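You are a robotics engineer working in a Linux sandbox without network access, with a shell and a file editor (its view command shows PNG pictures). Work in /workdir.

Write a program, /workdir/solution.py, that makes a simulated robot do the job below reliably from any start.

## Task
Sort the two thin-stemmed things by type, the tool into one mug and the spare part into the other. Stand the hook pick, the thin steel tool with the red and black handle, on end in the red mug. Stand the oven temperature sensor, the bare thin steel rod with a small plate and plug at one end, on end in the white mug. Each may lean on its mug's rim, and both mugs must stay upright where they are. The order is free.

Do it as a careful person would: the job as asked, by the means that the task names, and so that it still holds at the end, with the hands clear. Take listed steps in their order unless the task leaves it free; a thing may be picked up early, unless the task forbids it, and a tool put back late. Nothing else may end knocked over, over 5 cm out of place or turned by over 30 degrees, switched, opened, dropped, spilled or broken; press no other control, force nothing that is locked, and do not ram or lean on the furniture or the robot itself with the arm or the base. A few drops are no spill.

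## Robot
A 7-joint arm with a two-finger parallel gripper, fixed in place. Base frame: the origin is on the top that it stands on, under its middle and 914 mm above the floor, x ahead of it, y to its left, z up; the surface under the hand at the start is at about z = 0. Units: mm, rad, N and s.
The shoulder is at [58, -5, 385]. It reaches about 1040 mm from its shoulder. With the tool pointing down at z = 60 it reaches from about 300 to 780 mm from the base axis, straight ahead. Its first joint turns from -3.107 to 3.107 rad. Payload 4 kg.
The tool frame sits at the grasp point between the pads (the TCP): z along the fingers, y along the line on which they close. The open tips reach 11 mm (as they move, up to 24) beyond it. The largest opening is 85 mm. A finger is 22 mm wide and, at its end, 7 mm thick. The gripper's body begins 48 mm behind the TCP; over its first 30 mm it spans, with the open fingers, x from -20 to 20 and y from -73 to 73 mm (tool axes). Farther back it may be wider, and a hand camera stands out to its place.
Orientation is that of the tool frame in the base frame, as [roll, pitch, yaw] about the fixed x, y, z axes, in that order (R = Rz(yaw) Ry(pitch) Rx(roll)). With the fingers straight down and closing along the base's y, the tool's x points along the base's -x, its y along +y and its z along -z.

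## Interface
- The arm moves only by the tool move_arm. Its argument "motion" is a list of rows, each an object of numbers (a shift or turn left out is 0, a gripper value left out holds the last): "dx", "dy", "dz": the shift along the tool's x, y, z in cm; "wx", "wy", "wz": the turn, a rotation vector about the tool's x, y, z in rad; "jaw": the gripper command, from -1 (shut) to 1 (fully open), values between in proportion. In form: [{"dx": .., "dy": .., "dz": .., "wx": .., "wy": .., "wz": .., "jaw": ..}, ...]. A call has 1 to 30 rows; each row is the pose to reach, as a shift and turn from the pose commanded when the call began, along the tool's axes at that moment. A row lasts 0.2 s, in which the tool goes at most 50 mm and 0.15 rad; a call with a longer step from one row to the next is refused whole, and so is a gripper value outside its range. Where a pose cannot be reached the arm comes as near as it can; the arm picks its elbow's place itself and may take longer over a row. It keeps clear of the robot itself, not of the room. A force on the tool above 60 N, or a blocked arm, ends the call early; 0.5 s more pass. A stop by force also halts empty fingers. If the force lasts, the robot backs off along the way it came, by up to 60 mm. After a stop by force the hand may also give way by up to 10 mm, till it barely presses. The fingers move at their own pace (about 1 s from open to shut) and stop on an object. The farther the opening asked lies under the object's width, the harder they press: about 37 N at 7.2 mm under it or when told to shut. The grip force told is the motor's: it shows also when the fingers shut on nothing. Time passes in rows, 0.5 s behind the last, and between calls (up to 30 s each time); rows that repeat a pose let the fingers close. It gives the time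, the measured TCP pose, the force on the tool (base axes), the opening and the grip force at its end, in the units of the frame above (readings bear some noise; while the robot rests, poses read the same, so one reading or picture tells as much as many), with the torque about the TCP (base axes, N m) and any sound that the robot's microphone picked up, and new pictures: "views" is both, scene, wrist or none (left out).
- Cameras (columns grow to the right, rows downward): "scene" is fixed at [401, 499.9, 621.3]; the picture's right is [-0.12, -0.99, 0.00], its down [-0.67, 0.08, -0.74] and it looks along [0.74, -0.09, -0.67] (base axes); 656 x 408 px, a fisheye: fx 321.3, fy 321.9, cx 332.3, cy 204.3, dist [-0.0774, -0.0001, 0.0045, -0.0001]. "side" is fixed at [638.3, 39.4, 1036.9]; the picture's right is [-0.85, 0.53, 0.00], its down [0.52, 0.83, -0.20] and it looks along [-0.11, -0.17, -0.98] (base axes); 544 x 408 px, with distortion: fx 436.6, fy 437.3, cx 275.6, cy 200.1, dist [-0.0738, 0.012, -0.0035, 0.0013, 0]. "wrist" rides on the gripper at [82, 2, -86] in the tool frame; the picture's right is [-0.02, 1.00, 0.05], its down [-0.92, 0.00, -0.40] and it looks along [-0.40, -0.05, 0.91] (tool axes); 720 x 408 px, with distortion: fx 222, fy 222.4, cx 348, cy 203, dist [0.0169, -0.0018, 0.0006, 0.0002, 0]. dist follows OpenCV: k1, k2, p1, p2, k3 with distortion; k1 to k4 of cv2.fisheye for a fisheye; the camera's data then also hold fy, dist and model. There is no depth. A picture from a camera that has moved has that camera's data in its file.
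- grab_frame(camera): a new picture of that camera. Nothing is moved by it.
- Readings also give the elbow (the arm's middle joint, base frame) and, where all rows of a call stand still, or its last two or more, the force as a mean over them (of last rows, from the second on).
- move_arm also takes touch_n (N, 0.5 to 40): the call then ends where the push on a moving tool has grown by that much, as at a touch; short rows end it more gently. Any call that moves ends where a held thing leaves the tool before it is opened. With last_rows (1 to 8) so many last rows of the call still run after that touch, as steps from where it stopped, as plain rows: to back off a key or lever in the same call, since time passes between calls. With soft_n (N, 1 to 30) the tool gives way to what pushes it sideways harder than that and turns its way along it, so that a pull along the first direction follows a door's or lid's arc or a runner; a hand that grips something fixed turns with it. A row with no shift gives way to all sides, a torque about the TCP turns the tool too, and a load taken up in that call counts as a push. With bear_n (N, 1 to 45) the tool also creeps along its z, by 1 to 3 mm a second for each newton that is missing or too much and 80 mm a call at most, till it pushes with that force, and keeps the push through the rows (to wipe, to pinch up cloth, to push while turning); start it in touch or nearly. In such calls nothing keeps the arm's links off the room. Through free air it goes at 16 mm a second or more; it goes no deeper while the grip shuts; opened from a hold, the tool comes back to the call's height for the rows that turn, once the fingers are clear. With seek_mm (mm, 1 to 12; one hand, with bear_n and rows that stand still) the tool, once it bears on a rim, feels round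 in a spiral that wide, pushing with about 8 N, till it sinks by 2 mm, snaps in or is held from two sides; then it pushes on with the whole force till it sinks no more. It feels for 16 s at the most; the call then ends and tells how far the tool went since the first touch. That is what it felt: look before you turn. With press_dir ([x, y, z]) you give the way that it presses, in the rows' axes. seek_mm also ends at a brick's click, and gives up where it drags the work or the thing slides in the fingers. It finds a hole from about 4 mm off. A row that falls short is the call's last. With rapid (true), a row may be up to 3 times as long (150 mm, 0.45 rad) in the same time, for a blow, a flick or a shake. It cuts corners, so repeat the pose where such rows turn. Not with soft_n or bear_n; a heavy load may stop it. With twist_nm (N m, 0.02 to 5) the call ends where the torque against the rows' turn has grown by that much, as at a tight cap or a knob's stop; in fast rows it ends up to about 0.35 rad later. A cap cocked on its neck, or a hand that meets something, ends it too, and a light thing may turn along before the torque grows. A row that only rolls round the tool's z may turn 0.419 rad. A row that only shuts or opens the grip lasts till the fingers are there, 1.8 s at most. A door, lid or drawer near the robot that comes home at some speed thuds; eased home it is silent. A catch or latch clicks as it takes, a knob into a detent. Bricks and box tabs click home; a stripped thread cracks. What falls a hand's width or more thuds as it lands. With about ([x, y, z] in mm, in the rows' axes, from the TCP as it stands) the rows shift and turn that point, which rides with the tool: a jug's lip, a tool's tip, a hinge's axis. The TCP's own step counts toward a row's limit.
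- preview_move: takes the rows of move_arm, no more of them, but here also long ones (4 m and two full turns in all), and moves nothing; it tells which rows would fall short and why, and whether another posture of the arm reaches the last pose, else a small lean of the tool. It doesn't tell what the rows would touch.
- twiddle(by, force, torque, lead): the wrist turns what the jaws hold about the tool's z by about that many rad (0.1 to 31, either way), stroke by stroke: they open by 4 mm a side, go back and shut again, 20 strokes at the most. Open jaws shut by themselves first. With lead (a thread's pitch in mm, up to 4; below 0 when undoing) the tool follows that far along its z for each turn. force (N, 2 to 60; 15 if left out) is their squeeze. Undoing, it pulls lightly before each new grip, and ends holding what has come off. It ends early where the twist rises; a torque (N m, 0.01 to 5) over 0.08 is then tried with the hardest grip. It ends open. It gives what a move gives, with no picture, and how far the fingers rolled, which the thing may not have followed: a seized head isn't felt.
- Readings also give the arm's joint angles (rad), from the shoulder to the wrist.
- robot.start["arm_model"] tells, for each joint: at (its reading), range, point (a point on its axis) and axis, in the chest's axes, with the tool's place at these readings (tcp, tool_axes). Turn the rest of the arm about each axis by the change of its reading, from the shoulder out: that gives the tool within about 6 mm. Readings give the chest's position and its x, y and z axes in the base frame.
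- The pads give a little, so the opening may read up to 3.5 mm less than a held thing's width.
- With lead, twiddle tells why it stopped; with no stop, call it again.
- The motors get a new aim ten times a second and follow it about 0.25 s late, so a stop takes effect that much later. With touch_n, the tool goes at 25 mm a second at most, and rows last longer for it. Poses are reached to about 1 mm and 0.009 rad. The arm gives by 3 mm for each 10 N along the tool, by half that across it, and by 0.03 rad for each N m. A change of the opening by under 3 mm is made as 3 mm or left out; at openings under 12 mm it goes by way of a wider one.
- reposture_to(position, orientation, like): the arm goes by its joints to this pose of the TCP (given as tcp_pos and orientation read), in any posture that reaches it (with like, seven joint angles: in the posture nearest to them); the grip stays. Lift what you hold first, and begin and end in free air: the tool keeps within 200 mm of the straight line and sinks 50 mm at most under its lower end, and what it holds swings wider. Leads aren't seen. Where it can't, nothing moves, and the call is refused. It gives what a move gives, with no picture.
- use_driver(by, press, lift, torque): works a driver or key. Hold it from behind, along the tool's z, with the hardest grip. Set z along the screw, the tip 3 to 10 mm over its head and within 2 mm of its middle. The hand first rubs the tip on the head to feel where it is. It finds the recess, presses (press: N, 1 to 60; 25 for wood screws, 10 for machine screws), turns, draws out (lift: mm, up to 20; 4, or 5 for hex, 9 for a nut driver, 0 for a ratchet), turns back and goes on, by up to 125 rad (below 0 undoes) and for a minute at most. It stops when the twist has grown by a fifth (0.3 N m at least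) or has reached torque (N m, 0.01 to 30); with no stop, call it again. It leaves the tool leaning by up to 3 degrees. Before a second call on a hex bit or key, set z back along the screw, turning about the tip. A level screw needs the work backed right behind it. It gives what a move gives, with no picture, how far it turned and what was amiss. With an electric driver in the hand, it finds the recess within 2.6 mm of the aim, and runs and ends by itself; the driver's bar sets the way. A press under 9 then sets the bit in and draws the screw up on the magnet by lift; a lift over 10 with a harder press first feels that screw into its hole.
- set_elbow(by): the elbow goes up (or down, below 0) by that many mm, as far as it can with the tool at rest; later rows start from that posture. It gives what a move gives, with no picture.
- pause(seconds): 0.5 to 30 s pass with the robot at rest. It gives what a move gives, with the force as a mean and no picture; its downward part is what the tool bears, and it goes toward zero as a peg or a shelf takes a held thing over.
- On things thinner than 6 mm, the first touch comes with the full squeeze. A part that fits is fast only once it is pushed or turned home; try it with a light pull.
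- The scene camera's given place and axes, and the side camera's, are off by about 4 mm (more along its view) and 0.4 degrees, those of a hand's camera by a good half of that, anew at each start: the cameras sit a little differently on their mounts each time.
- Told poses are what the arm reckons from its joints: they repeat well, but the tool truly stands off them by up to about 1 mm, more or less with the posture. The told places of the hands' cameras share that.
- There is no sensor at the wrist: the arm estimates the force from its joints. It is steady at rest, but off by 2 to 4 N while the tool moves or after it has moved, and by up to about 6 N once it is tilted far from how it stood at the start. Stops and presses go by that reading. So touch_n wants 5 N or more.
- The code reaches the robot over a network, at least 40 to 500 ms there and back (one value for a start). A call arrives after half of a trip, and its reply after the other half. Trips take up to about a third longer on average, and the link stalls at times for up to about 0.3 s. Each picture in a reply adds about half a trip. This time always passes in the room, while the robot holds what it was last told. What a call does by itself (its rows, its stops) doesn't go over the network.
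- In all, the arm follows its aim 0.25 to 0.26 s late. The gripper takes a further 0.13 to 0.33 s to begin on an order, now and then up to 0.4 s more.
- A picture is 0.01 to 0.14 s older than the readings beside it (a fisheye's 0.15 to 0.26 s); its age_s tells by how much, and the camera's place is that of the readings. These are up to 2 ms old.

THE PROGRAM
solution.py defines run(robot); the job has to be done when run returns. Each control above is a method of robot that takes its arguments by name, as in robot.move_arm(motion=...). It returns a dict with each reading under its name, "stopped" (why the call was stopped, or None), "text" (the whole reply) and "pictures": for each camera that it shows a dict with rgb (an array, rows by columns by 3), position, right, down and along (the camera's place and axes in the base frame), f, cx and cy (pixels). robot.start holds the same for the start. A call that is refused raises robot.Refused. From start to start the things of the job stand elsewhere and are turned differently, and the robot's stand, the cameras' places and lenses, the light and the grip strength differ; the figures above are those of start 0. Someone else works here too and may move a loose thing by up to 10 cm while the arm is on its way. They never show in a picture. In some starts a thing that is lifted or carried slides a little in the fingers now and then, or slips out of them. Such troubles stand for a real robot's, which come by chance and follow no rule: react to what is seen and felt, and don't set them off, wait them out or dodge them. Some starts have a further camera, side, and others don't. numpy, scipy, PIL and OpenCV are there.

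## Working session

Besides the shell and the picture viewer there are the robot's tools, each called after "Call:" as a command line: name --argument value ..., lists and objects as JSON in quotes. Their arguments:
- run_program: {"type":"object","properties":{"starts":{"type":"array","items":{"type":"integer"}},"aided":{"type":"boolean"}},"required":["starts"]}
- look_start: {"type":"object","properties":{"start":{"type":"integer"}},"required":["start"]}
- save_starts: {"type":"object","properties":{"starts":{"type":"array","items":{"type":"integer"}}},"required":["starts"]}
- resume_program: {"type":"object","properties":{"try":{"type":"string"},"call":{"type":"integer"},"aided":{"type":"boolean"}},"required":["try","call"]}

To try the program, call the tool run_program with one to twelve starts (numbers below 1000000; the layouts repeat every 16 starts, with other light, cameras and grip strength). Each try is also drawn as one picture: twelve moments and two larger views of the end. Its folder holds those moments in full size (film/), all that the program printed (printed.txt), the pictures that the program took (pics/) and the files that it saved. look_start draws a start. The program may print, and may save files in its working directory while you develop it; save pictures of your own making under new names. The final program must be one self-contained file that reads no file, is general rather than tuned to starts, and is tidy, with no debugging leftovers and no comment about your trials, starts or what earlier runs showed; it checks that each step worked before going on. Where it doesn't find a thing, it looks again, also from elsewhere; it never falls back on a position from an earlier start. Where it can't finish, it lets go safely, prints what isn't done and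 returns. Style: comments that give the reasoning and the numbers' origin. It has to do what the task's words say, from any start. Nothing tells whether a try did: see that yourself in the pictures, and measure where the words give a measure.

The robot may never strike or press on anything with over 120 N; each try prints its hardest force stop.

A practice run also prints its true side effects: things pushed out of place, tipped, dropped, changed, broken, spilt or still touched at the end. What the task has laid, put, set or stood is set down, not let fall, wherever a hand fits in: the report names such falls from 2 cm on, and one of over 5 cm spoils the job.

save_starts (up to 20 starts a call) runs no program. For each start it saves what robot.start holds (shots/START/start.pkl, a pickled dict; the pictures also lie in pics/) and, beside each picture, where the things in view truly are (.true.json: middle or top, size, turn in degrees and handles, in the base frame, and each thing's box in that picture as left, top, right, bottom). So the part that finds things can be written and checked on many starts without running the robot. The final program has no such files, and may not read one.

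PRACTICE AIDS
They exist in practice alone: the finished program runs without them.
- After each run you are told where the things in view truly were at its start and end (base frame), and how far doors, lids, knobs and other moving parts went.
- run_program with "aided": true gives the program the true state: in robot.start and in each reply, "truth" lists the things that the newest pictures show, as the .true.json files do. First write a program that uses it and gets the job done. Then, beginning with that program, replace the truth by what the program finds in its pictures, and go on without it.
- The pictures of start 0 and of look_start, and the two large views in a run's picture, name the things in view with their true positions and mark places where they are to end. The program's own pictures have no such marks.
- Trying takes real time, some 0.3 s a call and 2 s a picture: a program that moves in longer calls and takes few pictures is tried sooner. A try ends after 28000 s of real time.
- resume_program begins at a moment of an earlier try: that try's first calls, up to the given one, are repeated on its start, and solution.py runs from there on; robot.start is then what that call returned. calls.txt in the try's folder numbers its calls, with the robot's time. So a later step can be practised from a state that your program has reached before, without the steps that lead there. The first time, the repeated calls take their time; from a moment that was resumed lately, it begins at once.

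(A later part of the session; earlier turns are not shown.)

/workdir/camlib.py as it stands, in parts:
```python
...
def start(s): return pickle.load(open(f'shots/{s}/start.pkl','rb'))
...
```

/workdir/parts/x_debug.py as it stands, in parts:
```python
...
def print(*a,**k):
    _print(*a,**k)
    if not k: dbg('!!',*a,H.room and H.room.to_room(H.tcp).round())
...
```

```bash
cd /workdir && cat parts/e_arm.py && cat parts/g_plan.py
```

```text
# ------------------------------------------------------------ arm and room

class Arm:
    """Kinematics of the arm, for many postures at once."""

    # Rough travel of the hand for one radian of each joint.
    LEVER = np.array([800, 800, 500, 600, 350, 400, 180])

    def __init__(self, start):
        model = start["arm_model"]
        chest, axes = np.array(start["chest position"]), np.array(start["chest axes"])
        self.at = np.array(model["at"])
        self.low, self.high = np.array(model["range"]).T
        self.low[3] += 0.2  # a fully stretched arm cannot correct its aim
        self.points = np.array(model["point"]) @ axes + chest
        self.axes = unit(np.array(model["axis"]) @ axes)
        self.tcp = np.array(model["tcp"]) @ axes + chest
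        self.tool = (np.array(model["tool_axes"]) @ axes).T
        tcp, self.tool_at_zero, joints, _ = (a[0] for a in self.forward(np.zeros((1, 7))))
        self.shoulder = np.r_[joints[0, :2], joints[1, 2]]
        self.links = np.diff(np.r_[joints[1::2, 2], tcp[2]])

    def forward(self, q):
        """TCP, tool axes (columns), joint points and joint axes of each posture."""
        turn, shift = np.tile(np.eye(3), (len(q), 1, 1)), np.zeros((len(q), 3))
        points, axes = [], []
        for j in range(7):
            points.append(turn @ self.points[j] + shift)
            axes.append(turn @ self.axes[j])
            turn = turn @ spin(self.axes[j], q[:, j] - self.at[j])
            shift = points[j] - turn @ self.points[j]
        return turn @ self.tcp + shift, turn @ self.tool, np.stack(points, 1), np.stack(axes, 1)

    def pose(self, posture):
        tcp, tool, _, _ = self.forward(posture[None])
        return tcp[0], tool[0]

    def follow(self, q, tcp, tool):
        """Postures after a short move, and which of them arrive within the joints'
        ranges. Like move_arm, this takes the least joint motion."""
        q = q.copy()
        for _ in range(5):
            at, turn, points, axes = self.forward(q)
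            miss = np.c_[(tcp - at) / 300, np.cross(turn, tool, axis=-2).sum(-1) / 2]
            jac = np.concatenate([np.cross(axes, at[:, None] - points) / 300, axes], 2)
            pull = np.linalg.solve(jac.transpose(0, 2, 1) @ jac + 1e-4 * np.eye(6), miss[..., None])
            q += np.clip((jac @ pull)[..., 0], -0.4, 0.4)
        in_range = ((q > self.low + 0.05) & (q < self.high - 0.05)).all(1)
        return q, in_range & (np.abs(miss).max(1) < 2e-3)

    def solve(self, tcp, tool, swings=(-1.2, -0.8, -0.4, 0.0, 0.4)):
        """Postures for the poses, with the index of the pose that each one reaches.

        They are solved as for a ball shoulder and a ball wrist, with the elbow
        swung to several places and the wrist bent either way, and then
        corrected for the few mm by which the real joints are offset."""
        upper, fore, hand = self.links
        span = tcp - hand * tool[:, :, 2] - self.shoulder
        bend = ((span ** 2).sum(1) - upper ** 2 - fore ** 2) / (2 * upper * fore)
        index, swing, flip = combos(np.flatnonzero(np.abs(bend) < 0.98), swings, (1, -1))
        span, q4 = span[index], np.arccos(bend[index])
        ahead = unit(span)
        right = unit(np.cross(ahead, UP))
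        rise = np.arctan2(fore * np.sin(q4), upper + fore * np.cos(q4))[:, None]
        out = np.cos(swing)[:, None] * np.cross(right, ahead) + np.sin(swing)[:, None] * right
        elbow = np.cos(rise) * ahead + np.sin(rise) * out
        q1, q2 = np.arctan2(elbow[:, 1], elbow[:, 0]), np.arccos(np.clip(elbow[:, 2], -1, 1))
        turn = spin(UP, q1) @ spin(Y, q2)
        forearm = np.einsum("nji,nj->ni", turn, span - upper * elbow)
        q3 = -np.arctan2(forearm[:, 1], forearm[:, 0])
        turn = turn @ spin(UP, -q3) @ spin(Y, q4)
        rest = turn.transpose(0, 2, 1) @ tool[index] @ self.tool_at_zero.T
        q5 = -np.arctan2(flip * rest[:, 1, 2], flip * rest[:, 0, 2])
        q6 = flip * np.arccos(np.clip(rest[:, 2, 2], -1, 1))
        q7 = -np.arctan2(flip * rest[:, 2, 1], -flip * rest[:, 2, 0])
        q, good = self.follow(np.c_[q1, q2, q3, q4, q5, q6, q7], tcp[index], tool[index])
        good &= np.abs(q[:, 0]) < 1.7  # the elbow stays in front of the camera mast
        return q[good], index[good]


def box_distance(points, low, high):
    """Distance to a box, negative inside."""
    beyond = np.maximum(np.subtract(low, points), points - high)
    return np.linalg.norm(np.maximum(beyond, 0), axis=-1) + np.minimum(beyond.max(-1), 0)


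def post_distance(points, top, radius):
    """Distance to an upright cylinder whose top has its middle at top."""
    side = np.hypot(points[..., 0] - top[0], points[..., 1] - top[1]) - radius
    above = points[..., 2] - top[2]
    return (np.hypot(np.maximum(side, 0), np.maximum(above, 0))
            + np.minimum(np.maximum(side, above), 0))


def line_distance(points, a, b):
    part = np.clip((points - a) @ (b - a) / ((b - a) @ (b - a)), 0, 1)
    return np.linalg.norm(points - a - part[..., None] * (b - a), axis=-1)


class Room:
    """What the arm has to keep clear of.

    Its own axes run along the counter from the robot, out from the front edge,
    and up from the top. The fittings' sizes were measured in the cameras'
    pictures; their places follow from the counter's edges as seen in this run."""

    DEPTH = 615
    JUT = 22
    CELL = 6
    CORNER = np.array([160, -DEPTH, 5])  # first cell of the clutter map

    def __init__(self, yaw, distance):
        self.place(yaw, distance, 0.0)
        self.end = 800.0       # where the range begins; this near until it is seen
        self.filled = None     # the cells in which something stands or lies
        self.clutter = None    # distance from each cell to the nearest filled one
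        self.mugs = {}         # by colour
        self.things = {}       # Pose of each thing that is not in the hand

    def place(self, yaw, distance, height):
        self.yaw, self.axes = yaw, spin(UP, yaw)
        self.origin = self.axes @ (0, distance, height)

    @property
    def height(self):
        return self.origin[2]

    def raise_by(self, rise):
        """Correct the counter's height, and with it that of all that is on it."""
        self.origin = self.origin + rise * UP
        for mug in self.mugs.values():
            mug.top = np.r_[mug.top[:2], self.height + mug.HEIGHT]
        for pose in self.things.values():
            pose.foot = pose.foot + rise * UP

    def fill(self, filled):
        self.filled, self.clutter = filled, self.CELL * ndimage.distance_transform_edt(~filled)

    def unmap(self, thing, pose):
        """Take a lying thing out of the clutter map, where it is a low ridge."""
        cells = self.cells()
        under = cells * (1, 1, 0) + (self.height + 7) * UP
        ridge = (thing.distance(under, pose) <= 10) & (cells[..., 2] <= self.height + 50)
        self.fill(self.filled & ~ridge)

    def to_room(self, points):
        return (points - self.origin) @ self.axes

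    def to_base(self, points):
        return np.asarray(points, float) @ self.axes.T + self.origin

    def cells(self):
        """The middles of the clutter map's cells."""
        shape = np.int32(((self.end - self.JUT - 8, -8, 260) - self.CORNER) / self.CELL)
        return self.to_base(self.CORNER + self.CELL * np.moveaxis(np.indices(shape), 0, -1))

    def fittings(self, points):
        """Distance to the fixed furniture, the counter's top left aside."""
        local, far = self.to_room(points), 5000
        boxes = [((-far, -far, -far), (far, -self.DEPTH, far)),       # wall
                 ((-far, -far, 450), (far, -300, far)),               # wall cabinets
                 ((self.end - 10, -far, 395), (far, -215, far)),      # microwave
                 ((self.end, -120, -far), (far, 250, 150)),           # range's open front
                 ((-far, -far, -far), (self.end - 560, -490, 260)),   # gadgets at the wall
                 ((-far, -far, -far), (self.CORNER[0], -300, far))]   # unseen, beside the robot
        # The range's top is propped up at the front, by 1 in 6, and juts over the counter.
        hinged = (local - (self.end - self.JUT, -self.DEPTH, 6)) @ spin(X, 1 / 6)
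        range_top = box_distance(hinged, (0, 0, -far), (far, 560, 0))
        return np.min([range_top] + [box_distance(local, *box) for box in boxes], 0)

    def loose(self, points, ignore=()):
        """Distance to whatever stands or lies on the counter."""
        local = self.to_room(points)
        if self.clutter is None:  # not looked at yet: anything may be 250 tall
            return box_distance(local, (0, -self.DEPTH, 0), (2000, 30, 250))
        cell = (local - self.CORNER) / self.CELL
        inside = np.clip(cell, 0, np.array(self.clutter.shape) - 1)
        gap = ndimage.map_coordinates(self.clutter, np.moveaxis(inside, -1, 0), order=1)
        gap = np.hypot(gap, self.CELL * np.linalg.norm(cell - inside, axis=-1)) - self.CELL / 2
        for colour, mug in self.mugs.items():
            if colour not in ignore:
                gap = np.minimum(gap, mug.distance(points))
        for thing, pose in self.things.items():
            if thing not in ignore:
                gap = np.minimum(gap, thing.distance(points, pose))
        return gap


# ------------------------------------------------------------------ planning

HOLD_AT = 125            # from the foot; the pads then end 20 above a mug's rim
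HOVER = 40               # no higher, or the wrist meets the wall cabinets
SLOPE = np.radians(68)   # a thing this steep spans from a mug's middle to its rim
AGAPE = 40               # opening on the way, which lets the camera see between the fingers
LET_GO = 22              # opening that frees a stem
BACK_OFF = 45
FINGER, PAD = 22, 7      # a finger's width, and its thickness at the end


def thing_axes(axis, roll=0.0):
    """Columns: towards the foot, across the stem (level but for the roll), down."""
    across = unit(np.cross(UP, axis))
    return np.stack([-axis, across, np.cross(-axis, across)], -1) @ spin(X, roll)


def tool_for(pose, hold, roll=0.0):
    """The TCP and tool axes that bring a thing, held as hold tells, to a pose."""
    across = -np.sign(hold.axis[0]) * Y
    tool = thing_axes(pose.axis, roll) @ np.stack([-hold.axis, across, np.cross(across, hold.axis)])
    return pose.foot - tool @ hold.foot, tool


def tight(clearance):
    """The cost of a narrow gap. Costs are reckoned in mm of the hand's travel."""
    return 40 * np.maximum(30 - clearance, 0)


@dataclass
class Grip:
    """A way to take a lying thing.

    Pitch leans the hand away from its camera, so that it need not lie flat once
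    the thing is upright. Roll leans it sideways, which buys reach but lifts one
    finger off the counter."""
    thing: Thing
    along: float
    pitch: float
    roll: float = 0.0
    facing: int = 1  # 1 with the camera over the heavy end, -1 with it over the tip

    ROLLS = np.radians(np.arange(-28, 29, 4))

    @property
    def width(self):
        return 2 * float(self.thing.radius(self.along))

    @property
    def opening(self):
        return self.width + 19

    @property
    def bite(self):
        """How far the pads reach past the thing's axis with one on the counter."""
        height = np.interp(self.along, (0, self.thing.length), self.thing.rests)
        lost = (self.width / 2 + 2 + PAD) * abs(np.sin(self.roll))
        return (height - lost) / np.cos(self.roll)

    @property
    def hold(self):
        """The thing's pose in the tool frame. A pitched pad stands on its corner."""
        ahead, _, down = spin(Y, self.pitch)
        over_tips = self.bite - FINGER / 2 * abs(np.sin(self.pitch))
        between_pads = tip_reach(self.width) * UP - over_tips * down
        return Pose(between_pads + self.along * self.facing * ahead, -self.facing * ahead)

    def down(self, pose):
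        return thing_axes(pose.axis, self.roll)[..., 2]


class Press(Grip):
    """No grip, but the shut fingers' lower edge set on top of the heavy end."""
    ROLLS = np.radians(np.arange(-50, 51, 10))
    opening, bite = 0, np.inf

    @property
    def hold(self):
        edge = (self.along, np.sign(self.roll) * PAD, tip_reach(0))
        return Pose(edge + self.thing.rests[0] * spin(X, self.roll)[2], -X)

    def down(self, pose):
        return -UP


def shows_head(hand, grip, above=0):
    """Tells if the camera sees some of the heavy end with the hand so far above the grip."""
    _, _, down = spin(Y, grip.pitch)
    return hand.in_picture(grip.hold.at(0.8 * grip.thing.head[0]) + above * down)


def reach_lying(hand, grip, pose, hold=None):
    """Hovering postures from which the grip can be lowered onto lying poses,
    with the index of the pose and a cost for each."""
    pose = Pose(np.atleast_2d(pose.foot), np.atleast_2d(pose.axis))
    tcp, tool = tool_for(pose, hold or grip.hold, grip.roll)
    q, index = hand.arm.solve(tcp, tool)
    low = hand.clearance(q, grip.opening, ignore=[grip.thing], touching=True)
    q, good = hand.arm.follow(q, (tcp - HOVER * grip.down(pose))[index], tool[index])
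    high = hand.clearance(q, AGAPE, ignore=[grip.thing], touching=True)
    good &= (low > 6) & (high > 10)
    return q[good], index[good], tight(np.minimum(low, high))[good]


def standing_pose(mug, lean):
    """Heavy end in the mug's middle and just off its floor, the stem a few mm
    short of the rim at the heading lean."""
    out = heading(lean)
    return Pose(mug.top - 8 * out + (mug.FLOOR + 3 - mug.HEIGHT) * UP,
                np.cos(SLOPE) * out + np.sin(SLOPE) * UP)


def way_out(lean):
    """From a standing pose to one 18 above the rim. It slants a little with the
    stem, which keeps the fingers from under anything that hangs over the mug."""
    return 12 * heading(lean) + (Mug.HEIGHT - Mug.FLOOR + 15) * UP


def reach_mug(hand, thing, hold):
    """Postures over the mug from which the thing can be lowered and left, with
    its (lean, roll about its stem) and a cost for each."""
    lean, roll = combos(np.radians(np.arange(0, 360, 15)), np.radians(np.arange(-120, 121, 30)))
    tcp, tool = tool_for(standing_pose(hand.room.mugs[thing.mug], lean), hold, roll)
    q, index = hand.arm.solve(tcp + way_out(lean), tool)
    gap = hand.clearance(q, 6, (thing, hold), [thing, thing.mug])
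    q, index, gap = (a[gap > 10] for a in (q, index, gap))
    tcp, tool, lean, roll = (a[index] for a in (tcp, tool, lean, roll))
    low, good = hand.arm.follow(q, tcp, tool)
    for part in (0.25, 0.5, 0.75, 1):
        gap = np.minimum(gap, hand.clearance(q + part * (low - q), 6, (thing, hold),
                                             [thing, thing.mug], touching=True))
    away, leaves = hand.arm.follow(low, tcp - BACK_OFF * tool[:, :, 2], tool)
    for part in (0, 0.5, 1):
        gap = np.minimum(gap, hand.clearance(low + part * (away - low), LET_GO, ignore=[thing]))
    good &= leaves & (gap > 8)
    return q[good], np.c_[lean, roll][good], (tight(gap) + 200 * np.abs(roll))[good]


def standing_grips(hand, thing):
    """For each pitch that lets the camera watch the heavy end and the hand reach
    the mug, a function that gives the cost from a posture on to the mug."""
    found = {}
    for pitch in np.radians([0, 8, 15, 22, 30, 38]):
        grip = Grip(thing, HOLD_AT, pitch)
        if shows_head(hand, grip):
            over, _, cost = reach_mug(hand, thing, grip.hold)
            if len(over):
                cost = cost + 1000 * abs(pitch - np.radians(22))
                found[pitch] = lambda q, over=over, cost=cost: (
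                    hand.travel(q[:, None], over) + cost).min(1)
    return found


def ways_to_take(hand, level, least_bite):
    """(cost, grip, hovering posture) of each way to take a lying thing with that
    grip, rolled as may be."""
    ways = []
    for roll in level.ROLLS:
        grip = replace(level, roll=roll)
        if grip.bite > least_bite:
            q, _, cost = reach_lying(hand, grip, hand.room.things[grip.thing])
            cost += 0.3 * hand.travel(q, hand.posture) + 8000 / min(grip.bite, 6) + 1000 * abs(roll)
            ways += zip(cost, itertools.repeat(grip), q)
    return ways


def plan_standing_grip(hand, thing, to_mug):
    """Ways to take the thing straight to its mug, for which the whole stem has to
    be between the pads."""
    return [(cost + onward(q[None])[0], grip, q) for pitch, onward in to_mug.items()
            for cost, grip, q in ways_to_take(hand, Grip(thing, HOLD_AT, pitch), 3.3)]


def plan_shifting_grip(hand, thing, free, sighted=True):
    """Ways to take the thing to a better spot, for which a slighter bite will do.
    Grips that the camera cannot check from close by are the last choice."""
    found, pitches = [], np.radians([-30, -15, 0, 15, 30])
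    for along, pitch, facing in itertools.product(thing.handholds, pitches, (1, -1)):
        level = Grip(thing, along, pitch, facing=facing)
        if shows_head(hand, level, HOVER) == sighted and (ways := ways_to_take(hand, level, 1.0)):
            _, best, q = min(ways, key=lambda way: way[0])
            onward = plan_lay_down(hand, best, best.hold, free, q)[2].min(initial=50000)
            found += [(cost + onward + 1000 * abs(pitch), grip, q) for cost, grip, q in ways]
    return plan_shifting_grip(hand, thing, free, False) if sighted and not found else found


def free_spots(hand, thing, to_mug):
    """Spots (x, y, yaw) of free counter for the thing, and their costs. The cheap ones
    are those from which a grip leads straight to the mug, or else those near them."""
    room, count, along = hand.room, 8000, np.linspace(0, thing.length, 12)
    middles = room.to_base(hand.random.uniform((300, -520, 0), (room.end, -120, 0), (count, 3)))
    spots = np.c_[middles[:, :2], hand.random.uniform(0, 2 * np.pi, count)]
    points = thing.lying(*spots.T, room.height).at(along).transpose(1, 0, 2)
    space = (np.min([room.loose(points, [thing]), room.fittings(points),
                     -room.to_room(points)[..., 1] - 60], 0) - thing.radius(along)).min(1)
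    spots, space = spots[space > 12][:1200], space[space > 12][:1200]
    poses, onward = thing.lying(*spots.T, room.height), np.full(len(spots), 20000.0)
    for pitch, way_to_mug in to_mug.items():
        q, index, narrow = reach_lying(hand, Grip(thing, HOLD_AT, pitch), poses)
        # The thing will lie a few mm off, so the next grip needs room and reach to spare.
        spare = np.minimum(q - hand.arm.low, hand.arm.high - q).min(1)
        cost = way_to_mug(q) + 3 * narrow + 10000 * np.maximum(0.3 - spare, 0)
        np.minimum.at(onward, index, cost)
    apart = sum(cdist(end, end) for end in poses.at([0, thing.length]))
    onward = np.minimum(onward, (4000 + 20 * apart + onward).min(1, initial=np.inf))
    return spots, onward + 30 * np.maximum(60 - space, 0) + 100 * np.maximum(25 - space, 0)


def plan_lay_down(hand, grip, hold, free, start):
    """Spots, hovering postures and costs for laying the thing on the free spots."""
    spots, onward = free
    q, index, cost = reach_lying(hand, grip, grip.thing.lying(*spots.T, hand.room.height), hold)
    return spots[index], q, cost + onward[index] + hand.travel(q, start)
```

```bash
cd /workdir && cat parts/h_job.py
```

```text
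# ------------------------------------------------------------------- the job

# The survey's eyes in the room's axes, and the stretch of counter that each one
# looks at. Places along the counter that are below 0 count back from its end.
SURVEY = [((400, -140, 470), (200, 650)), ((450, 140, 470), (300, 950)),
          ((-170, 120, 460), (400, -1)), ((-200, -200, 430), (450, -1))]


class Job:
    """Every attempt starts from what is seen and felt, so one can follow any setback."""

    def __init__(self, robot):
        self.hand = Hand(robot)
        self.room = None
        self.surveyed = False
        self.leads = {}    # for each thing, the survey's poses until they are followed up
        self.taken = None  # the Grip, the View and the hold as the fingers last shut
        self.to_do = [SENSOR, PICK]

    def find_room(self):
        """Find the counter's front edge, drawing the hand back if it does not show."""
        hand, views = self.hand, [self.hand.lens]
        while not (edge := find_front_edge(views, 0)):
            if len(views) > 2:
                raise Setback("the counter's edge was not found")
            hand.glide(hand.tcp - 80 * unit(hand.tcp * (1, 1, 0)) + 15 * UP)
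            views.append(hand.look())
        self.room = hand.room = Room(*edge)

    def overlook(self, eye, stretch):
        """A view of a stretch of the counter, given as in SURVEY."""
        room = self.room
        along, first, last = (u + room.end * (u < 0) for u in (eye[0], *stretch))
        top = np.c_[tuple(combos(np.linspace(first, last, 5), np.linspace(-560, 0, 5), 0))]
        return self.hand.look_from(room.to_base((along, *eye[1:])), room.to_base(top))

    def survey(self):
        """Measure the counter and the mugs, and find the things and what else is there."""
        room, views = self.room, []
        for eye, stretch in SURVEY:
            views.append(self.overlook(eye, stretch))
            room.end = find_counter_end(views, room) or room.end
        mugs = find_mugs(views, room)
        if not mugs:
            raise Setback("the two mugs were not found")
        room.mugs = mugs
        # Until the fingers have felt the top, the rims tell its height.
        room.raise_by(0 if self.taken else mugs["red"].top[2] - Mug.HEIGHT - room.height)
        if edge := find_front_edge(views, room.height):
            room.place(*edge, room.height)
        room.end = find_counter_end(views, room) or room.end
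        room.fill(map_clutter(views, room))
        self.surveyed = True
        for thing in self.to_do:
            self.leads[thing] = find_leads(views, thing, room)
            if thing not in room.things or room.things[thing].lies:
                room.things[thing] = self.leads[thing][0]  # to keep the fingers off it

    def follow_up(self, thing, lead):
        """Tells if the thing lies near that pose, and notes where. Two views have
        to agree, since a likeness on something taller shifts with the eye."""
        room, margin = self.room, 40 * heading(np.arange(4) * np.pi / 2)
        for _ in range(3):
            around = np.vstack(lead.at(np.linspace(0, thing.length, 5))[:, None] + margin)
            view = self.hand.look_from(lead.at(80) + room.axes @ (-40, 70, 250), around, 30)
            score, pose = fit_lying(view, thing, room, lead)
            middle = pose.at(np.linspace(20, 125, 8))
            off_mugs = min(post_distance(middle, mug.top, 30).min() for mug in room.mugs.values())
            if score < 0.35 or off_mugs < 0:  # half of what a fair match scores
                return False
            if pose.apart(lead) < 20:
                room.things[thing] = pose
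                return True
            lead = pose
        return False

    def locate(self, thing):
        """Tells if the thing lies where it was last, or else where a survey shows it."""
        if thing not in self.leads:
            if self.follow_up(thing, self.room.things[thing]):
                return True
            self.survey()
        for lead in self.leads.pop(thing):
            if self.follow_up(thing, lead):
                self.room.unmap(thing, lead)
                self.room.unmap(thing, self.room.things[thing])
                return True
        return False

    def take(self, thing, ways):
        """Pick the thing up in the best of the ways."""
        hand, room, pose = self.hand, self.room, self.room.things[thing]
        costs, grips, postures = zip(*ways)
        hand.jaws(AGAPE)
        grip = grips[hand.go(np.array(postures), costs)]

        # Someone may have moved it meanwhile, and from here its place is measured best.
        # The hand's shadow dulls the match, so less is asked of it.
        if shows_head(hand, grip, HOVER):
            score, seen = fit_lying(hand.look(), thing, room, pose)
            if score < 0.2 or seen.apart(pose) > 15:
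                raise Astray(f"the {thing.name} is not where it was")
            pose = room.things[thing] = seen
        (tcp, tool), down = tool_for(pose, grip.hold, grip.roll), grip.down(pose)
        hand.jaws(grip.opening)
        depth = hand.lower(tcp, tool, down)
        if abs(depth) < hand.DOUBT:
            if grip.roll:  # the lower finger rises as it closes, so it is set down again
                hand.jaws(grip.width + 5)
                hand.glide(hand.tcp + 9 * down, step=1, touch_n=6)
            hand.jaws(0)
        view = hand.look()
        # The touch tells the top's height better than the pictures did. After one good
        # grip a touch can only lower it, since a finger may come down on something.
        room.raise_by(min((view.tcp - tcp)[2], 0 if self.taken else hand.DOUBT))
        if not hand.EMPTY < hand.reading["width"] < grip.width + 4:
            hand.jaws(grip.opening)
            hand.glide(tcp - HOVER * down)
            raise Astray(f"the fingers missed the {thing.name}")

        pose = room.things.pop(thing)
        centred = view.tool * (1, 0, 1)  # the pads have pushed it to the middle between them
        hold = Pose((pose.foot - view.tcp) @ centred, unit(pose.axis @ centred))
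        hand.load, self.taken = (thing, hold), (grip, view, hold)
        # An end may lie under the range's raised top, and is drawn out first.
        under = room.to_room(pose.at([0, thing.length]))[:, 0].max() + 10 - (room.end - room.JUT)
        if under > 0:
            hand.glide(hand.tcp + room.axes @ (-under, 0, 4), step=5, touch_n=9)
        hand.glide(hand.tcp - HOVER * down, step=10)

    def lay_down(self, free=None):
        """Lay the load where it can be taken better."""
        hand, (thing, hold), grip = self.hand, self.hand.load, self.taken[0]
        free = free or free_spots(hand, thing, standing_grips(hand, thing))
        spots, postures, costs = plan_lay_down(hand, grip, hold, free, hand.posture)
        pose = thing.lying(*spots[hand.go(postures, costs)], self.room.height)
        (tcp, tool), down = tool_for(pose, hold, grip.roll), grip.down(pose)
        hand.lower(tcp, tool, down)
        hand.load, self.room.things[thing] = None, pose
        hand.jaws(grip.opening)
        hand.glide(tcp - HOVER * down)

    def draw_out(self, thing):
        """Slide a thing that lies too close to the range for a grip away from it."""
        hand, room, pose = self.hand, self.room, self.room.things[thing]
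        ways = ways_to_take(hand, Press(thing, along=10, pitch=0.0), 0)
        if not ways or room.to_room(pose.foot)[0] < room.end - 120:
            raise Setback(f"the fingers cannot get at the {thing.name}")
        costs, presses, postures = zip(*ways)
        hand.jaws(0)
        press = presses[hand.go(np.array(postures), costs)]
        if hand.lower(*tool_for(pose, press.hold, press.roll), -UP) > -hand.DOUBT:
            hand.glide(hand.tcp - 40 * heading(room.yaw), step=4, touch_n=20)
        hand.glide(hand.tcp + HOVER * UP)

    def see_mug(self, colour, offset, then=None):
        """Look at a mug from that offset to its rim, and note where it stands."""
        mug = self.room.mugs[colour]
        other, = (m for m in self.room.mugs.values() if m is not mug)
        for _ in range(3):
            rim = mug.top + 50 * heading(np.arange(12) * np.pi / 6)
            view = self.hand.look_from(mug.top + offset, rim, then=then)
            tops = [top for top in find_rims([view], mug.top, (111, 111))
                    if np.linalg.norm(top - other.top) > 60]
            if tops and np.linalg.norm(tops[0] - mug.top) < 15:
                mug.top = tops[0]
                return view
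            if tops:  # it seems moved, which the next look has to bear out
                mug.top, mug.handle = tops[0], None
        raise Setback(f"the {colour} mug is not where it was")

    def see_hold(self, view):
        """Note how the load sits in the fingers now."""
        grip, before, hold = self.taken
        score, hold = fit_held(before, view, grip.thing, hold)
        if score < 0.2:  # unrelated edges may correlate as much
            raise Setback(f"the {grip.thing.name} has turned in the fingers")
        self.hand.load = grip.thing, hold
        return hold

    def stand(self):
        """Set the load down on its mug's floor and leave it there."""
        hand, (thing, hold) = self.hand, self.hand.load
        postures, _, costs = reach_mug(hand, thing, hold)
        if not len(costs):
            raise Setback(f"the {thing.name} is held wrongly for its mug")
        # The mug is looked at on the way there, from higher up than the hand will be.
        then = postures[np.argmin(costs + hand.travel(postures, hand.posture))]
        tcp, tool = hand.arm.pose(then)
        aside = (tcp + tool @ hand.eye - self.room.mugs[thing.mug].top) * (0.6, 0.6, 0)
        hold = self.see_hold(self.see_mug(thing.mug, aside + 180 * UP, then))
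        for _ in range(4):
            postures, ways, costs = reach_mug(hand, thing, hold)
            lean, roll = ways[hand.go(postures, costs + hand.travel(postures, hand.posture))]
            pose = standing_pose(self.room.mugs[thing.mug], lean)
            tcp, tool = tool_for(pose, hold, roll)
            hold = self.see_hold(hand.look())
            slid = tcp + tool @ hold.at(35) - pose.at(35)
            if np.linalg.norm(slid) < 6:  # within the plan's clearance
                break
        else:
            raise Setback(f"the {thing.name} keeps sliding in the fingers")
        over = tcp - slid + way_out(lean)
        hand.glide(over, tool)
        if hand.lower(tcp - slid, tool, -UP) < -25:  # on the rim it would stop 50 or more short
            hand.glide(over, tool, step=10)
            raise Setback(f"the {thing.name} did not get down to the mug's floor")
        hand.load, self.room.things[thing] = None, pose
        hand.jaws(LET_GO)
        hand.glide(hand.tcp - BACK_OFF * tool[:, 2], step=8)

    def stands(self, thing):
        """Tells if two views show the thing's stem leaning out of its mug at one place."""
        votes = []
        for side in np.radians([55, 125, -10, 190, 90, 20]):  # the roomy front side first
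            view = self.see_mug(thing.mug, 110 * heading(self.room.yaw + side) + 280 * UP)
            mug = self.room.mugs[thing.mug]
            votes.append(stem_votes(view, thing, mug.top))
            if len(votes) > 1:
                agreed = ndimage.gaussian_filter1d(np.sort(votes, 0)[-2], 1.5, mode="wrap")
                if agreed.max() > 0.42:  # a clear stem scores about 1, stray edges a third of that
                    self.room.things[thing] = standing_pose(mug, np.radians(agreed.argmax()))
                    return True
        return False

    def attempt(self, thing):
        """Take the thing one step on. Tells if it then stands in its mug."""
        if self.hand.load:
            self.lay_down()
        if not self.surveyed:
            self.survey()
        if not self.locate(thing):
            if self.stands(thing):
                return True
            raise Setback(f"the {thing.name} was not found")
        to_mug = standing_grips(self.hand, thing)
        if not to_mug:
            raise Setback(f"there is no room for the hand at the {thing.mug} mug")
        if ways := plan_standing_grip(self.hand, thing, to_mug):
            self.take(thing, ways)
            self.stand()
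            return self.stands(thing)
        free = free_spots(self.hand, thing, to_mug)
        if ways := plan_shifting_grip(self.hand, thing, free):
            self.take(thing, ways)
            self.lay_down(free)
        else:
            self.draw_out(thing)
        return False

    def work(self):
        """Go on until both things stand, or until more attempts seem hopeless."""
        self.find_room()
        patience = 40  # a smooth job uses 3
        while self.to_do and patience > 0:
            thing, patience = self.to_do[0], patience - 1
            other = PICK if thing is SENSOR else SENSOR
            try:
                if self.attempt(thing):
                    self.to_do.remove(thing)
                    # The first thing has to have outlasted the work on the second.
                    if not self.to_do and not self.stands(other):
                        self.to_do.append(other)
            except Astray as setback:
                print(f"Looking again: {setback}.")
            except Setback as setback:
                print(f"Starting over: {setback}.")
                self.surveyed, patience = False, patience - 3
                self.to_do.reverse()  # the other thing may be what is in the way

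    def let_go(self):
        """Set what could not be laid down on whatever is under the hand."""
        hand, above = self.hand, self.hand.tcp
        hand.load = None
        hand.glide(np.r_[above[:2], self.room.height], step=5, touch_n=7)
        hand.jaws(AGAPE)
        hand.glide(above)

    def leave(self):
        """End with empty fingers, high up in front of the counter."""
        for put_down in (self.lay_down, self.let_go):
            if self.hand.load:
                with contextlib.suppress(Setback):
                    put_down()
        if self.room:
            self.overlook(*SURVEY[1])


def run(robot):
    job = Job(robot)
    for step in (job.work, job.leave):
        try:
            step()
        except (Setback, robot.Refused) as reason:
            print(f"Stopped: {reason}.")
    for thing in job.to_do:
        print(f"Not done: the {thing.name} is not seen standing in the {thing.mug} mug.")
```

Call:
save_starts --starts '[320010]'

```text
shots/320010: start.pkl, pics/000_scene.true.json, pics/000_wrist.true.json, pics/000_side.true.json
```

View /workdir/runs/034_start320010/film.png

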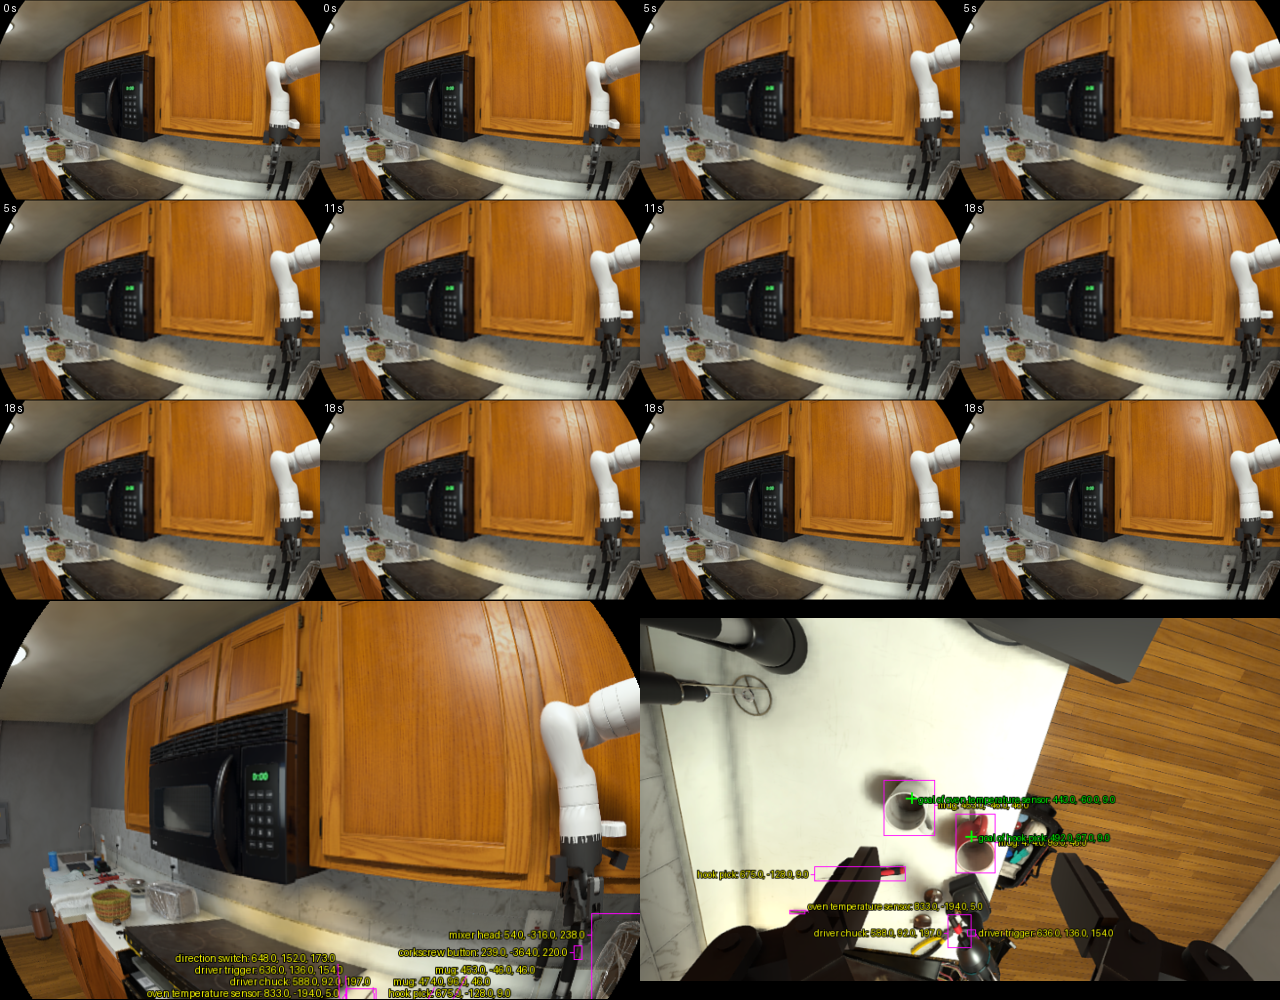

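```bash
cd /workdir && cat dev.py && cat parts/x_debug.py && cat probe.py && ls runs/034_start320010/pics runs/034_start320010/film && python -c "
import pickle
s=pickle.load(open('shots/320010/start.pkl','rb'))
print(s['text'][:1500])
print(s['arm_model'])
"
```

```text
import pickle,glob,os,sys,cv2,numpy as np,time
def load_parts(names):
    g=sys._getframe(1).f_globals
    for n in names:
        exec(compile(open(f'parts/{n}.py').read(),f'parts/{n}.py','exec'),g)
def log(run):
    L=pickle.load(open(f'runs/{run}/log.pkl','rb'))
    f=sorted(glob.glob(f'runs/{run}/pics/*wrist.png'),key=lambda p:int(os.path.basename(p).split('_')[0]))[1:]
    out=[]
    for (tag,name,r,hold,*rest),p in zip(L,f):
        r['pictures']['wrist']['rgb']=cv2.imread(p)[...,::-1].copy();r['file']=p
        out.append((tag,name,r,hold,*rest))
    return out
def show(ims,cols=2,name='v/a.png',scale=1.0):
    ims=[np.asarray(i) for i in ims]
    ims=[(np.clip(i,0,1.25)*200).astype(np.uint8) if i.dtype!=np.uint8 else i for i in ims]
    ims=[np.dstack([i]*3) if i.ndim==2 else i for i in ims]
    h=max(i.shape[0] for i in ims)+2;w=max(i.shape[1] for i in ims)+2
    ims=[cv2.copyMakeBorder(i,0,h-i.shape[0],0,w-i.shape[1],0) for i in ims]
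    while len(ims)%cols: ims.append(ims[0]*0)
    im=np.vstack([np.hstack(ims[i:i+cols]) for i in range(0,len(ims),cols)])
    if scale!=1: im=cv2.resize(im,None,fx=scale,fy=scale,interpolation=cv2.INTER_AREA if scale<1 else cv2.INTER_NEAREST)
    cv2.imwrite(name,im[...,::-1])
class FakeRobot:
    class Refused(Exception): pass
    def __init__(s,n): s.start=pickle.load(open(f'shots/{n}/start.pkl','rb'))
def truth_upto(L,k):
    T={}
    for e in L[:k+1]:
        for t in e[2].get('truth',[]):
            if 'size' not in t: continue
            key=t['name']
            if key in('mug','range knob','knob bezel'):
                old=[k for k in T if k[0]==key];d=[np.linalg.norm(np.subtract(T[k]['centre'],t['centre'])) for k in old]
                key=(key,len(old)) if len(old)<2 and min(d,default=99)>30 else old[int(np.argmin(d))]
            T[key]=t
    return T
RUNS=['006_start0','006_start6','006_start12']+[f'007_start{n}' for n in [1,2,3,4,5,7,8,9,10,11,13,14]]
def z0_of(L): return [t for e in L for t in e[2]['truth'] if t['name']=='mug'][0]['foot_top_z'][0]
def draw(v,pts,im=None,col=(0,255,0),r=2):
    if im is None: im=(np.clip(v.rgb,0,1.25)*200).astype(np.uint8).copy()
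    for p in v.project(np.asarray(pts,float)).reshape(-1,2): cv2.circle(im,(int(round(p[0])),int(round(p[1]))),r,col,-1)
    return im
def surveys(L):
    out=[];cur=[]
    for k,e in enumerate(L):
        if e[0]=='survey': cur.append(e[2])
        elif cur: out.append(cur);cur=[]
    return out
ALL=['a_head','b_view','c_things','d_find','e_arm','f_motion','g_plan','h_job']
def restore(run,k,L=None):
    """a Hand with the room as it was at look k of that run"""
    g=sys._getframe(1).f_globals;L=L or log(run);tag,name,r,hold,s=L[k]
    n=int(run.split('start')[1]);hand=g['Hand'](FakeRobot(n if os.path.exists(f'shots/{n}') else n%16))
    hand.reading=r;hand.tcp,hand.tool=g['tool_pose'](r);room=hand.room=g['Room'](s['yaw'],0);room.origin=s['origin'];room.end=s['end']
    TH={t.name:t for t in(g['PICK'],g['SENSOR'])}
    if s['filled']: b,sh=s['filled'];room.fill((np.unpackbits(b)[:np.prod(sh)].reshape(sh)>0)[:len(room.cells())])
    room.mugs={c:g['Mug'](*m) for c,m in s['mugs'].items()};room.things={TH[n]:g['Pose'](*p) for n,p in s['things'].items()}
    if hold: hand.load=TH[name],g['Pose'](*hold)
    return hand
def plan_picture(room,lines=(),sc=.7):
    u,v=np.meshgrid(np.arange(100,1000,1/sc),np.arange(40,-630,-1/sc));im=np.full(u.shape+(3,),255,np.uint8)
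    for h,c in[(8,(200,200,200)),(40,(150,150,220)),(120,(100,200,100)),(200,(230,180,80))]:
        p=room.to_base(np.dstack([u,v,u*0+h]));im[np.minimum(room.loose(p),room.fittings(p))<0]=c
    px=lambda p:tuple(np.int32((room.to_room(p)[:2]-(100,40))*(sc,-sc)).tolist())
    for a,b,c in lines: cv2.line(im,px(a),px(b),c);cv2.circle(im,px(a),2,c,-1)
    return im


import pickle,time,sys
LOG=[];DBG=open('debug.txt','w');T0=time.time();TR={}
np.set_printoptions(precision=1,suppress=True,linewidth=200)
def dbg(*a): print(*a,file=DBG,flush=True)
def _tag():
    f=sys._getframe(2);n=[]
    while f:
        if f.f_code.co_name in('survey','locate','take','lay_down','see_mug','stand','stands','find_room','draw_out'): n.append(f.f_code.co_name)
        f=f.f_back
    return '.'.join(n[::-1])
def _wrap(owner,name,after):
    f=owner[name] if isinstance(owner,dict) else getattr(owner,name)
    def g(*a,**k):
        t=time.process_time();r=f(*a,**k);after(r,time.process_time()-t,*a);return r
    if isinstance(owner,dict): owner[name]=g
    else: setattr(owner,name,g)
def _true(name): return [(t['centre'],t['yaw'],t['tilt']) for t in H.reading.get('truth',[]) if t['name']==name]
def _look(v,t,hand):
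    r=dict(hand.reading);r['pictures']={'wrist':{k:x for k,x in r['pictures']['wrist'].items() if k!='rgb'}};room=hand.room
    state=room and dict(yaw=room.yaw,origin=room.origin,end=room.end,filled=None if room.filled is None else (np.packbits(room.filled),room.filled.shape),mugs={c:(m.top.copy(),m.handle) for c,m in room.mugs.items()},things={t.name:(p.foot,p.axis) for t,p in room.things.items()})
    LOG.append((_tag(),J.to_do and J.to_do[0].name,r,hand.load and (hand.load[1].foot,hand.load[1].axis),state))
    dbg(f'[{len(LOG)-1}]',_tag(),r['time_s'],f'real {time.time()-T0:.0f}','eye',room.to_room(v.eye).round() if room else '','w',r['width'])
    for t in r.get('truth',[]):
        if 'size' not in t: continue
        old=TR.setdefault(t['name'],[]);d=[np.linalg.norm(np.subtract(o,t['centre'])) for o in old]
        if min(d,default=99)>30 and len(old)<(2 if t['name'] in('mug','range knob','knob bezel') else 1): old.append(t['centre'])
        elif min(d)>3:
            if t['name'] not in(PICK.name,SENSOR.name): dbg('  MOVED',t['name'],old[np.argmin(d)],t['centre'])
            old[np.argmin(d)]=t['centre']
def _init(r,t,job,robot):
    global J,H;J,H=job,job.hand
def _pose(th,p): return f'{p.at(th.length/2).round()} {(np.degrees(p.yaw)+180*(th is SENSOR)+180)%360-180:.0f}'
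def _held(r,t,b,v,th,h):
    p=r[1];dbg(f'  held {r[0]:.2f} d',p.foot-h.foot,(v.tcp+v.tool@p.at(th.length/2)).round(),_true(th.name))
def _go(r,t,hand,q,c):
    if t>4: dbg(f'  go took {t:.0f}s')
    f=sys._getframe(2);l=f.f_locals
    if f.f_code.co_name=='take': g=l['grips'][r];dbg(f'  GRIP {g.thing.name} {g.along} p{np.degrees(g.pitch):.0f} r{np.degrees(g.roll):.0f} b{g.bite:.1f}',len(c),round(c[r]))
    if f.f_code.co_name=='draw_out': dbg('  DRAW',np.degrees(l['presses'][r].roll),len(c),round(c[r]))
    if f.f_code.co_name=='stand': dbg('  STAND',np.degrees(l['ways'][r]-(hand.room.yaw,0)).round(),len(c),round(c[r]))
    if f.f_code.co_name=='lay_down': dbg('  LAY',hand.room.to_room(l['thing'].lying(*l['spots'][r],0).at([0,175]))[:,:2].round().tolist(),len(c),round(c[r]))
def _arr(r,t,hand,reading,*a):
    s=reading['stopped']
    if s and 'as much as was ask' not in s: dbg('  STOP',s[:150],reading['ft_force'])
    for l in reading['text'].split('\n'):
        if 'sound' in l or 'heard' in l: dbg('  SOUND',l[:100])
G=globals()
_wrap(Job,'__init__',_init);_wrap(Hand,'look',_look);_wrap(Hand,'go',_go);_wrap(Hand,'_arrived',_arr)
_wrap(Hand,'route',lambda r,t,*a:r is None and dbg('  no route',a[2]))
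_wrap(Hand,'lower',lambda r,t,h,*a:dbg(f'  depth {r:.1f}',h.reading['ft_force']))
_wrap(G,'fit_lying',lambda r,t,v,th,room,near=None:dbg(f'  fit {th.name[:4]} {r[0]:.2f}',_pose(th,r[1]),_true(th.name) if near else ''))
_wrap(G,'fit_held',_held)
_wrap(G,'find_rims',lambda r,t,*a:dbg('  rims',np.round(r).tolist(),[(np.array(c[:2])-19*heading(np.radians(y))[:2]).round().tolist() for c,y,_ in _true('mug')]))
_wrap(G,'stem_votes',lambda r,t,v,th,top:dbg(f'  stem {r.max():.2f} {r.argmax()+8}',_true(th.name)))
_wrap(Room,'raise_by',lambda r,t,room,d:dbg(f'  height {room.height:.1f} end {room.end:.0f}',[t['foot_top_z'][0] for t in H.reading.get('truth',[]) if t['name']=='mug']))
_print=print
def print(*a,**k):
    _print(*a,**k)
    if not k: dbg('!!',*a,H.room and H.room.to_room(H.tcp).round())
_run=run
def run(robot):
    try: _run(robot)
    finally: pickle.dump(LOG,open('log.pkl','wb'))
def run(robot):
    r=robot.start
    print({k:r[k] for k in ('time_s','tcp_pos','orientation','width','joint angles','stopped','ft_force')})
    print([l for l in r['text'].split('\n') if 'sound' in l or 'heard' in l])
    for cam in ('side','wrist'):
        r=robot.grab_frame(camera=cam)
        print(cam,[(t['name'],t['centre'],t.get('yaw'),t.get('tilt')) for t in r.get('truth',[]) if t['name'] in('mug','hook pick','oven temperature sensor')])
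runs/034_start320010/film:
00_0s.png
01_0s.png
02_5s.png
03_5s.png
04_5s.png
05_11s.png
06_11s.png
07_18s.png
08_18s.png
09_18s.png
10_18s.png
11_18s.png

runs/034_start320010/pics:
000_scene.json
000_scene.png
000_side.json
000_side.png
000_wrist.json
000_wrist.png
time_s: 0.0
tcp_pos: [372.7, -48.7, 398.1]
orientation: [-3.141, 0.0, 3.14]
ft_force: [0.0, 0.0, 0.0]
moment: [0.0, 0.0, 0.0]
width: 85.3
grasp_force: 0.0
joint angles: [-2.152, -0.545, -1.346, 1.819, -0.532, 1.473, -2.244]
elbow: [174.2, 191.8, 741.0]
chest position: [-0.1, 0.0, 384.9]
chest axes: [[1.0, -0.0003, 0.0], [0.0003, 1.0, 0.0], [0.0, 0.0, 1.0]]
{'at': [-2.15129, -0.54472, -1.3453, 1.81916, -0.53267, 1.47323, -2.2438], 'range': [[-3.05433, 3.05433], [-2.19911, 2.19911], [-3.05433, 3.05433], [0.03491, 2.53073], [-3.05433, 3.05433], [-2.04204, 2.04204], [-3.05433, 3.05433]], 'point': [[60.0, 0.0, -128.3], [55.5, 2.9, 0.0], [110.0, 97.6, 180.0], [173.9, 192.4, 356.7], [306.9, 33.6, 333.1], [372.5, -48.9, 322.7], [372.7, -48.7, 155.2]], 'axis': [[0.0, 0.0, 1.0], [0.8362, -0.5484, 0.0], [-0.2842, -0.4333, -0.8553], [0.6442, 0.5744, -0.5051], [-0.6185, 0.7796, 0.0979], [0.7834, 0.6215, 0.0004], [0.0, -0.0006, 1.0]], 'slides': [False, False, False, False, False, False, False], 'tcp': [372.7, -48.6, 13.2], 'tool_axes': [[-1.0, 0.0023, 0.0], [0.0023, 1.0, 0.0006], [0.0, 0.0006, -1.0]]}
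```

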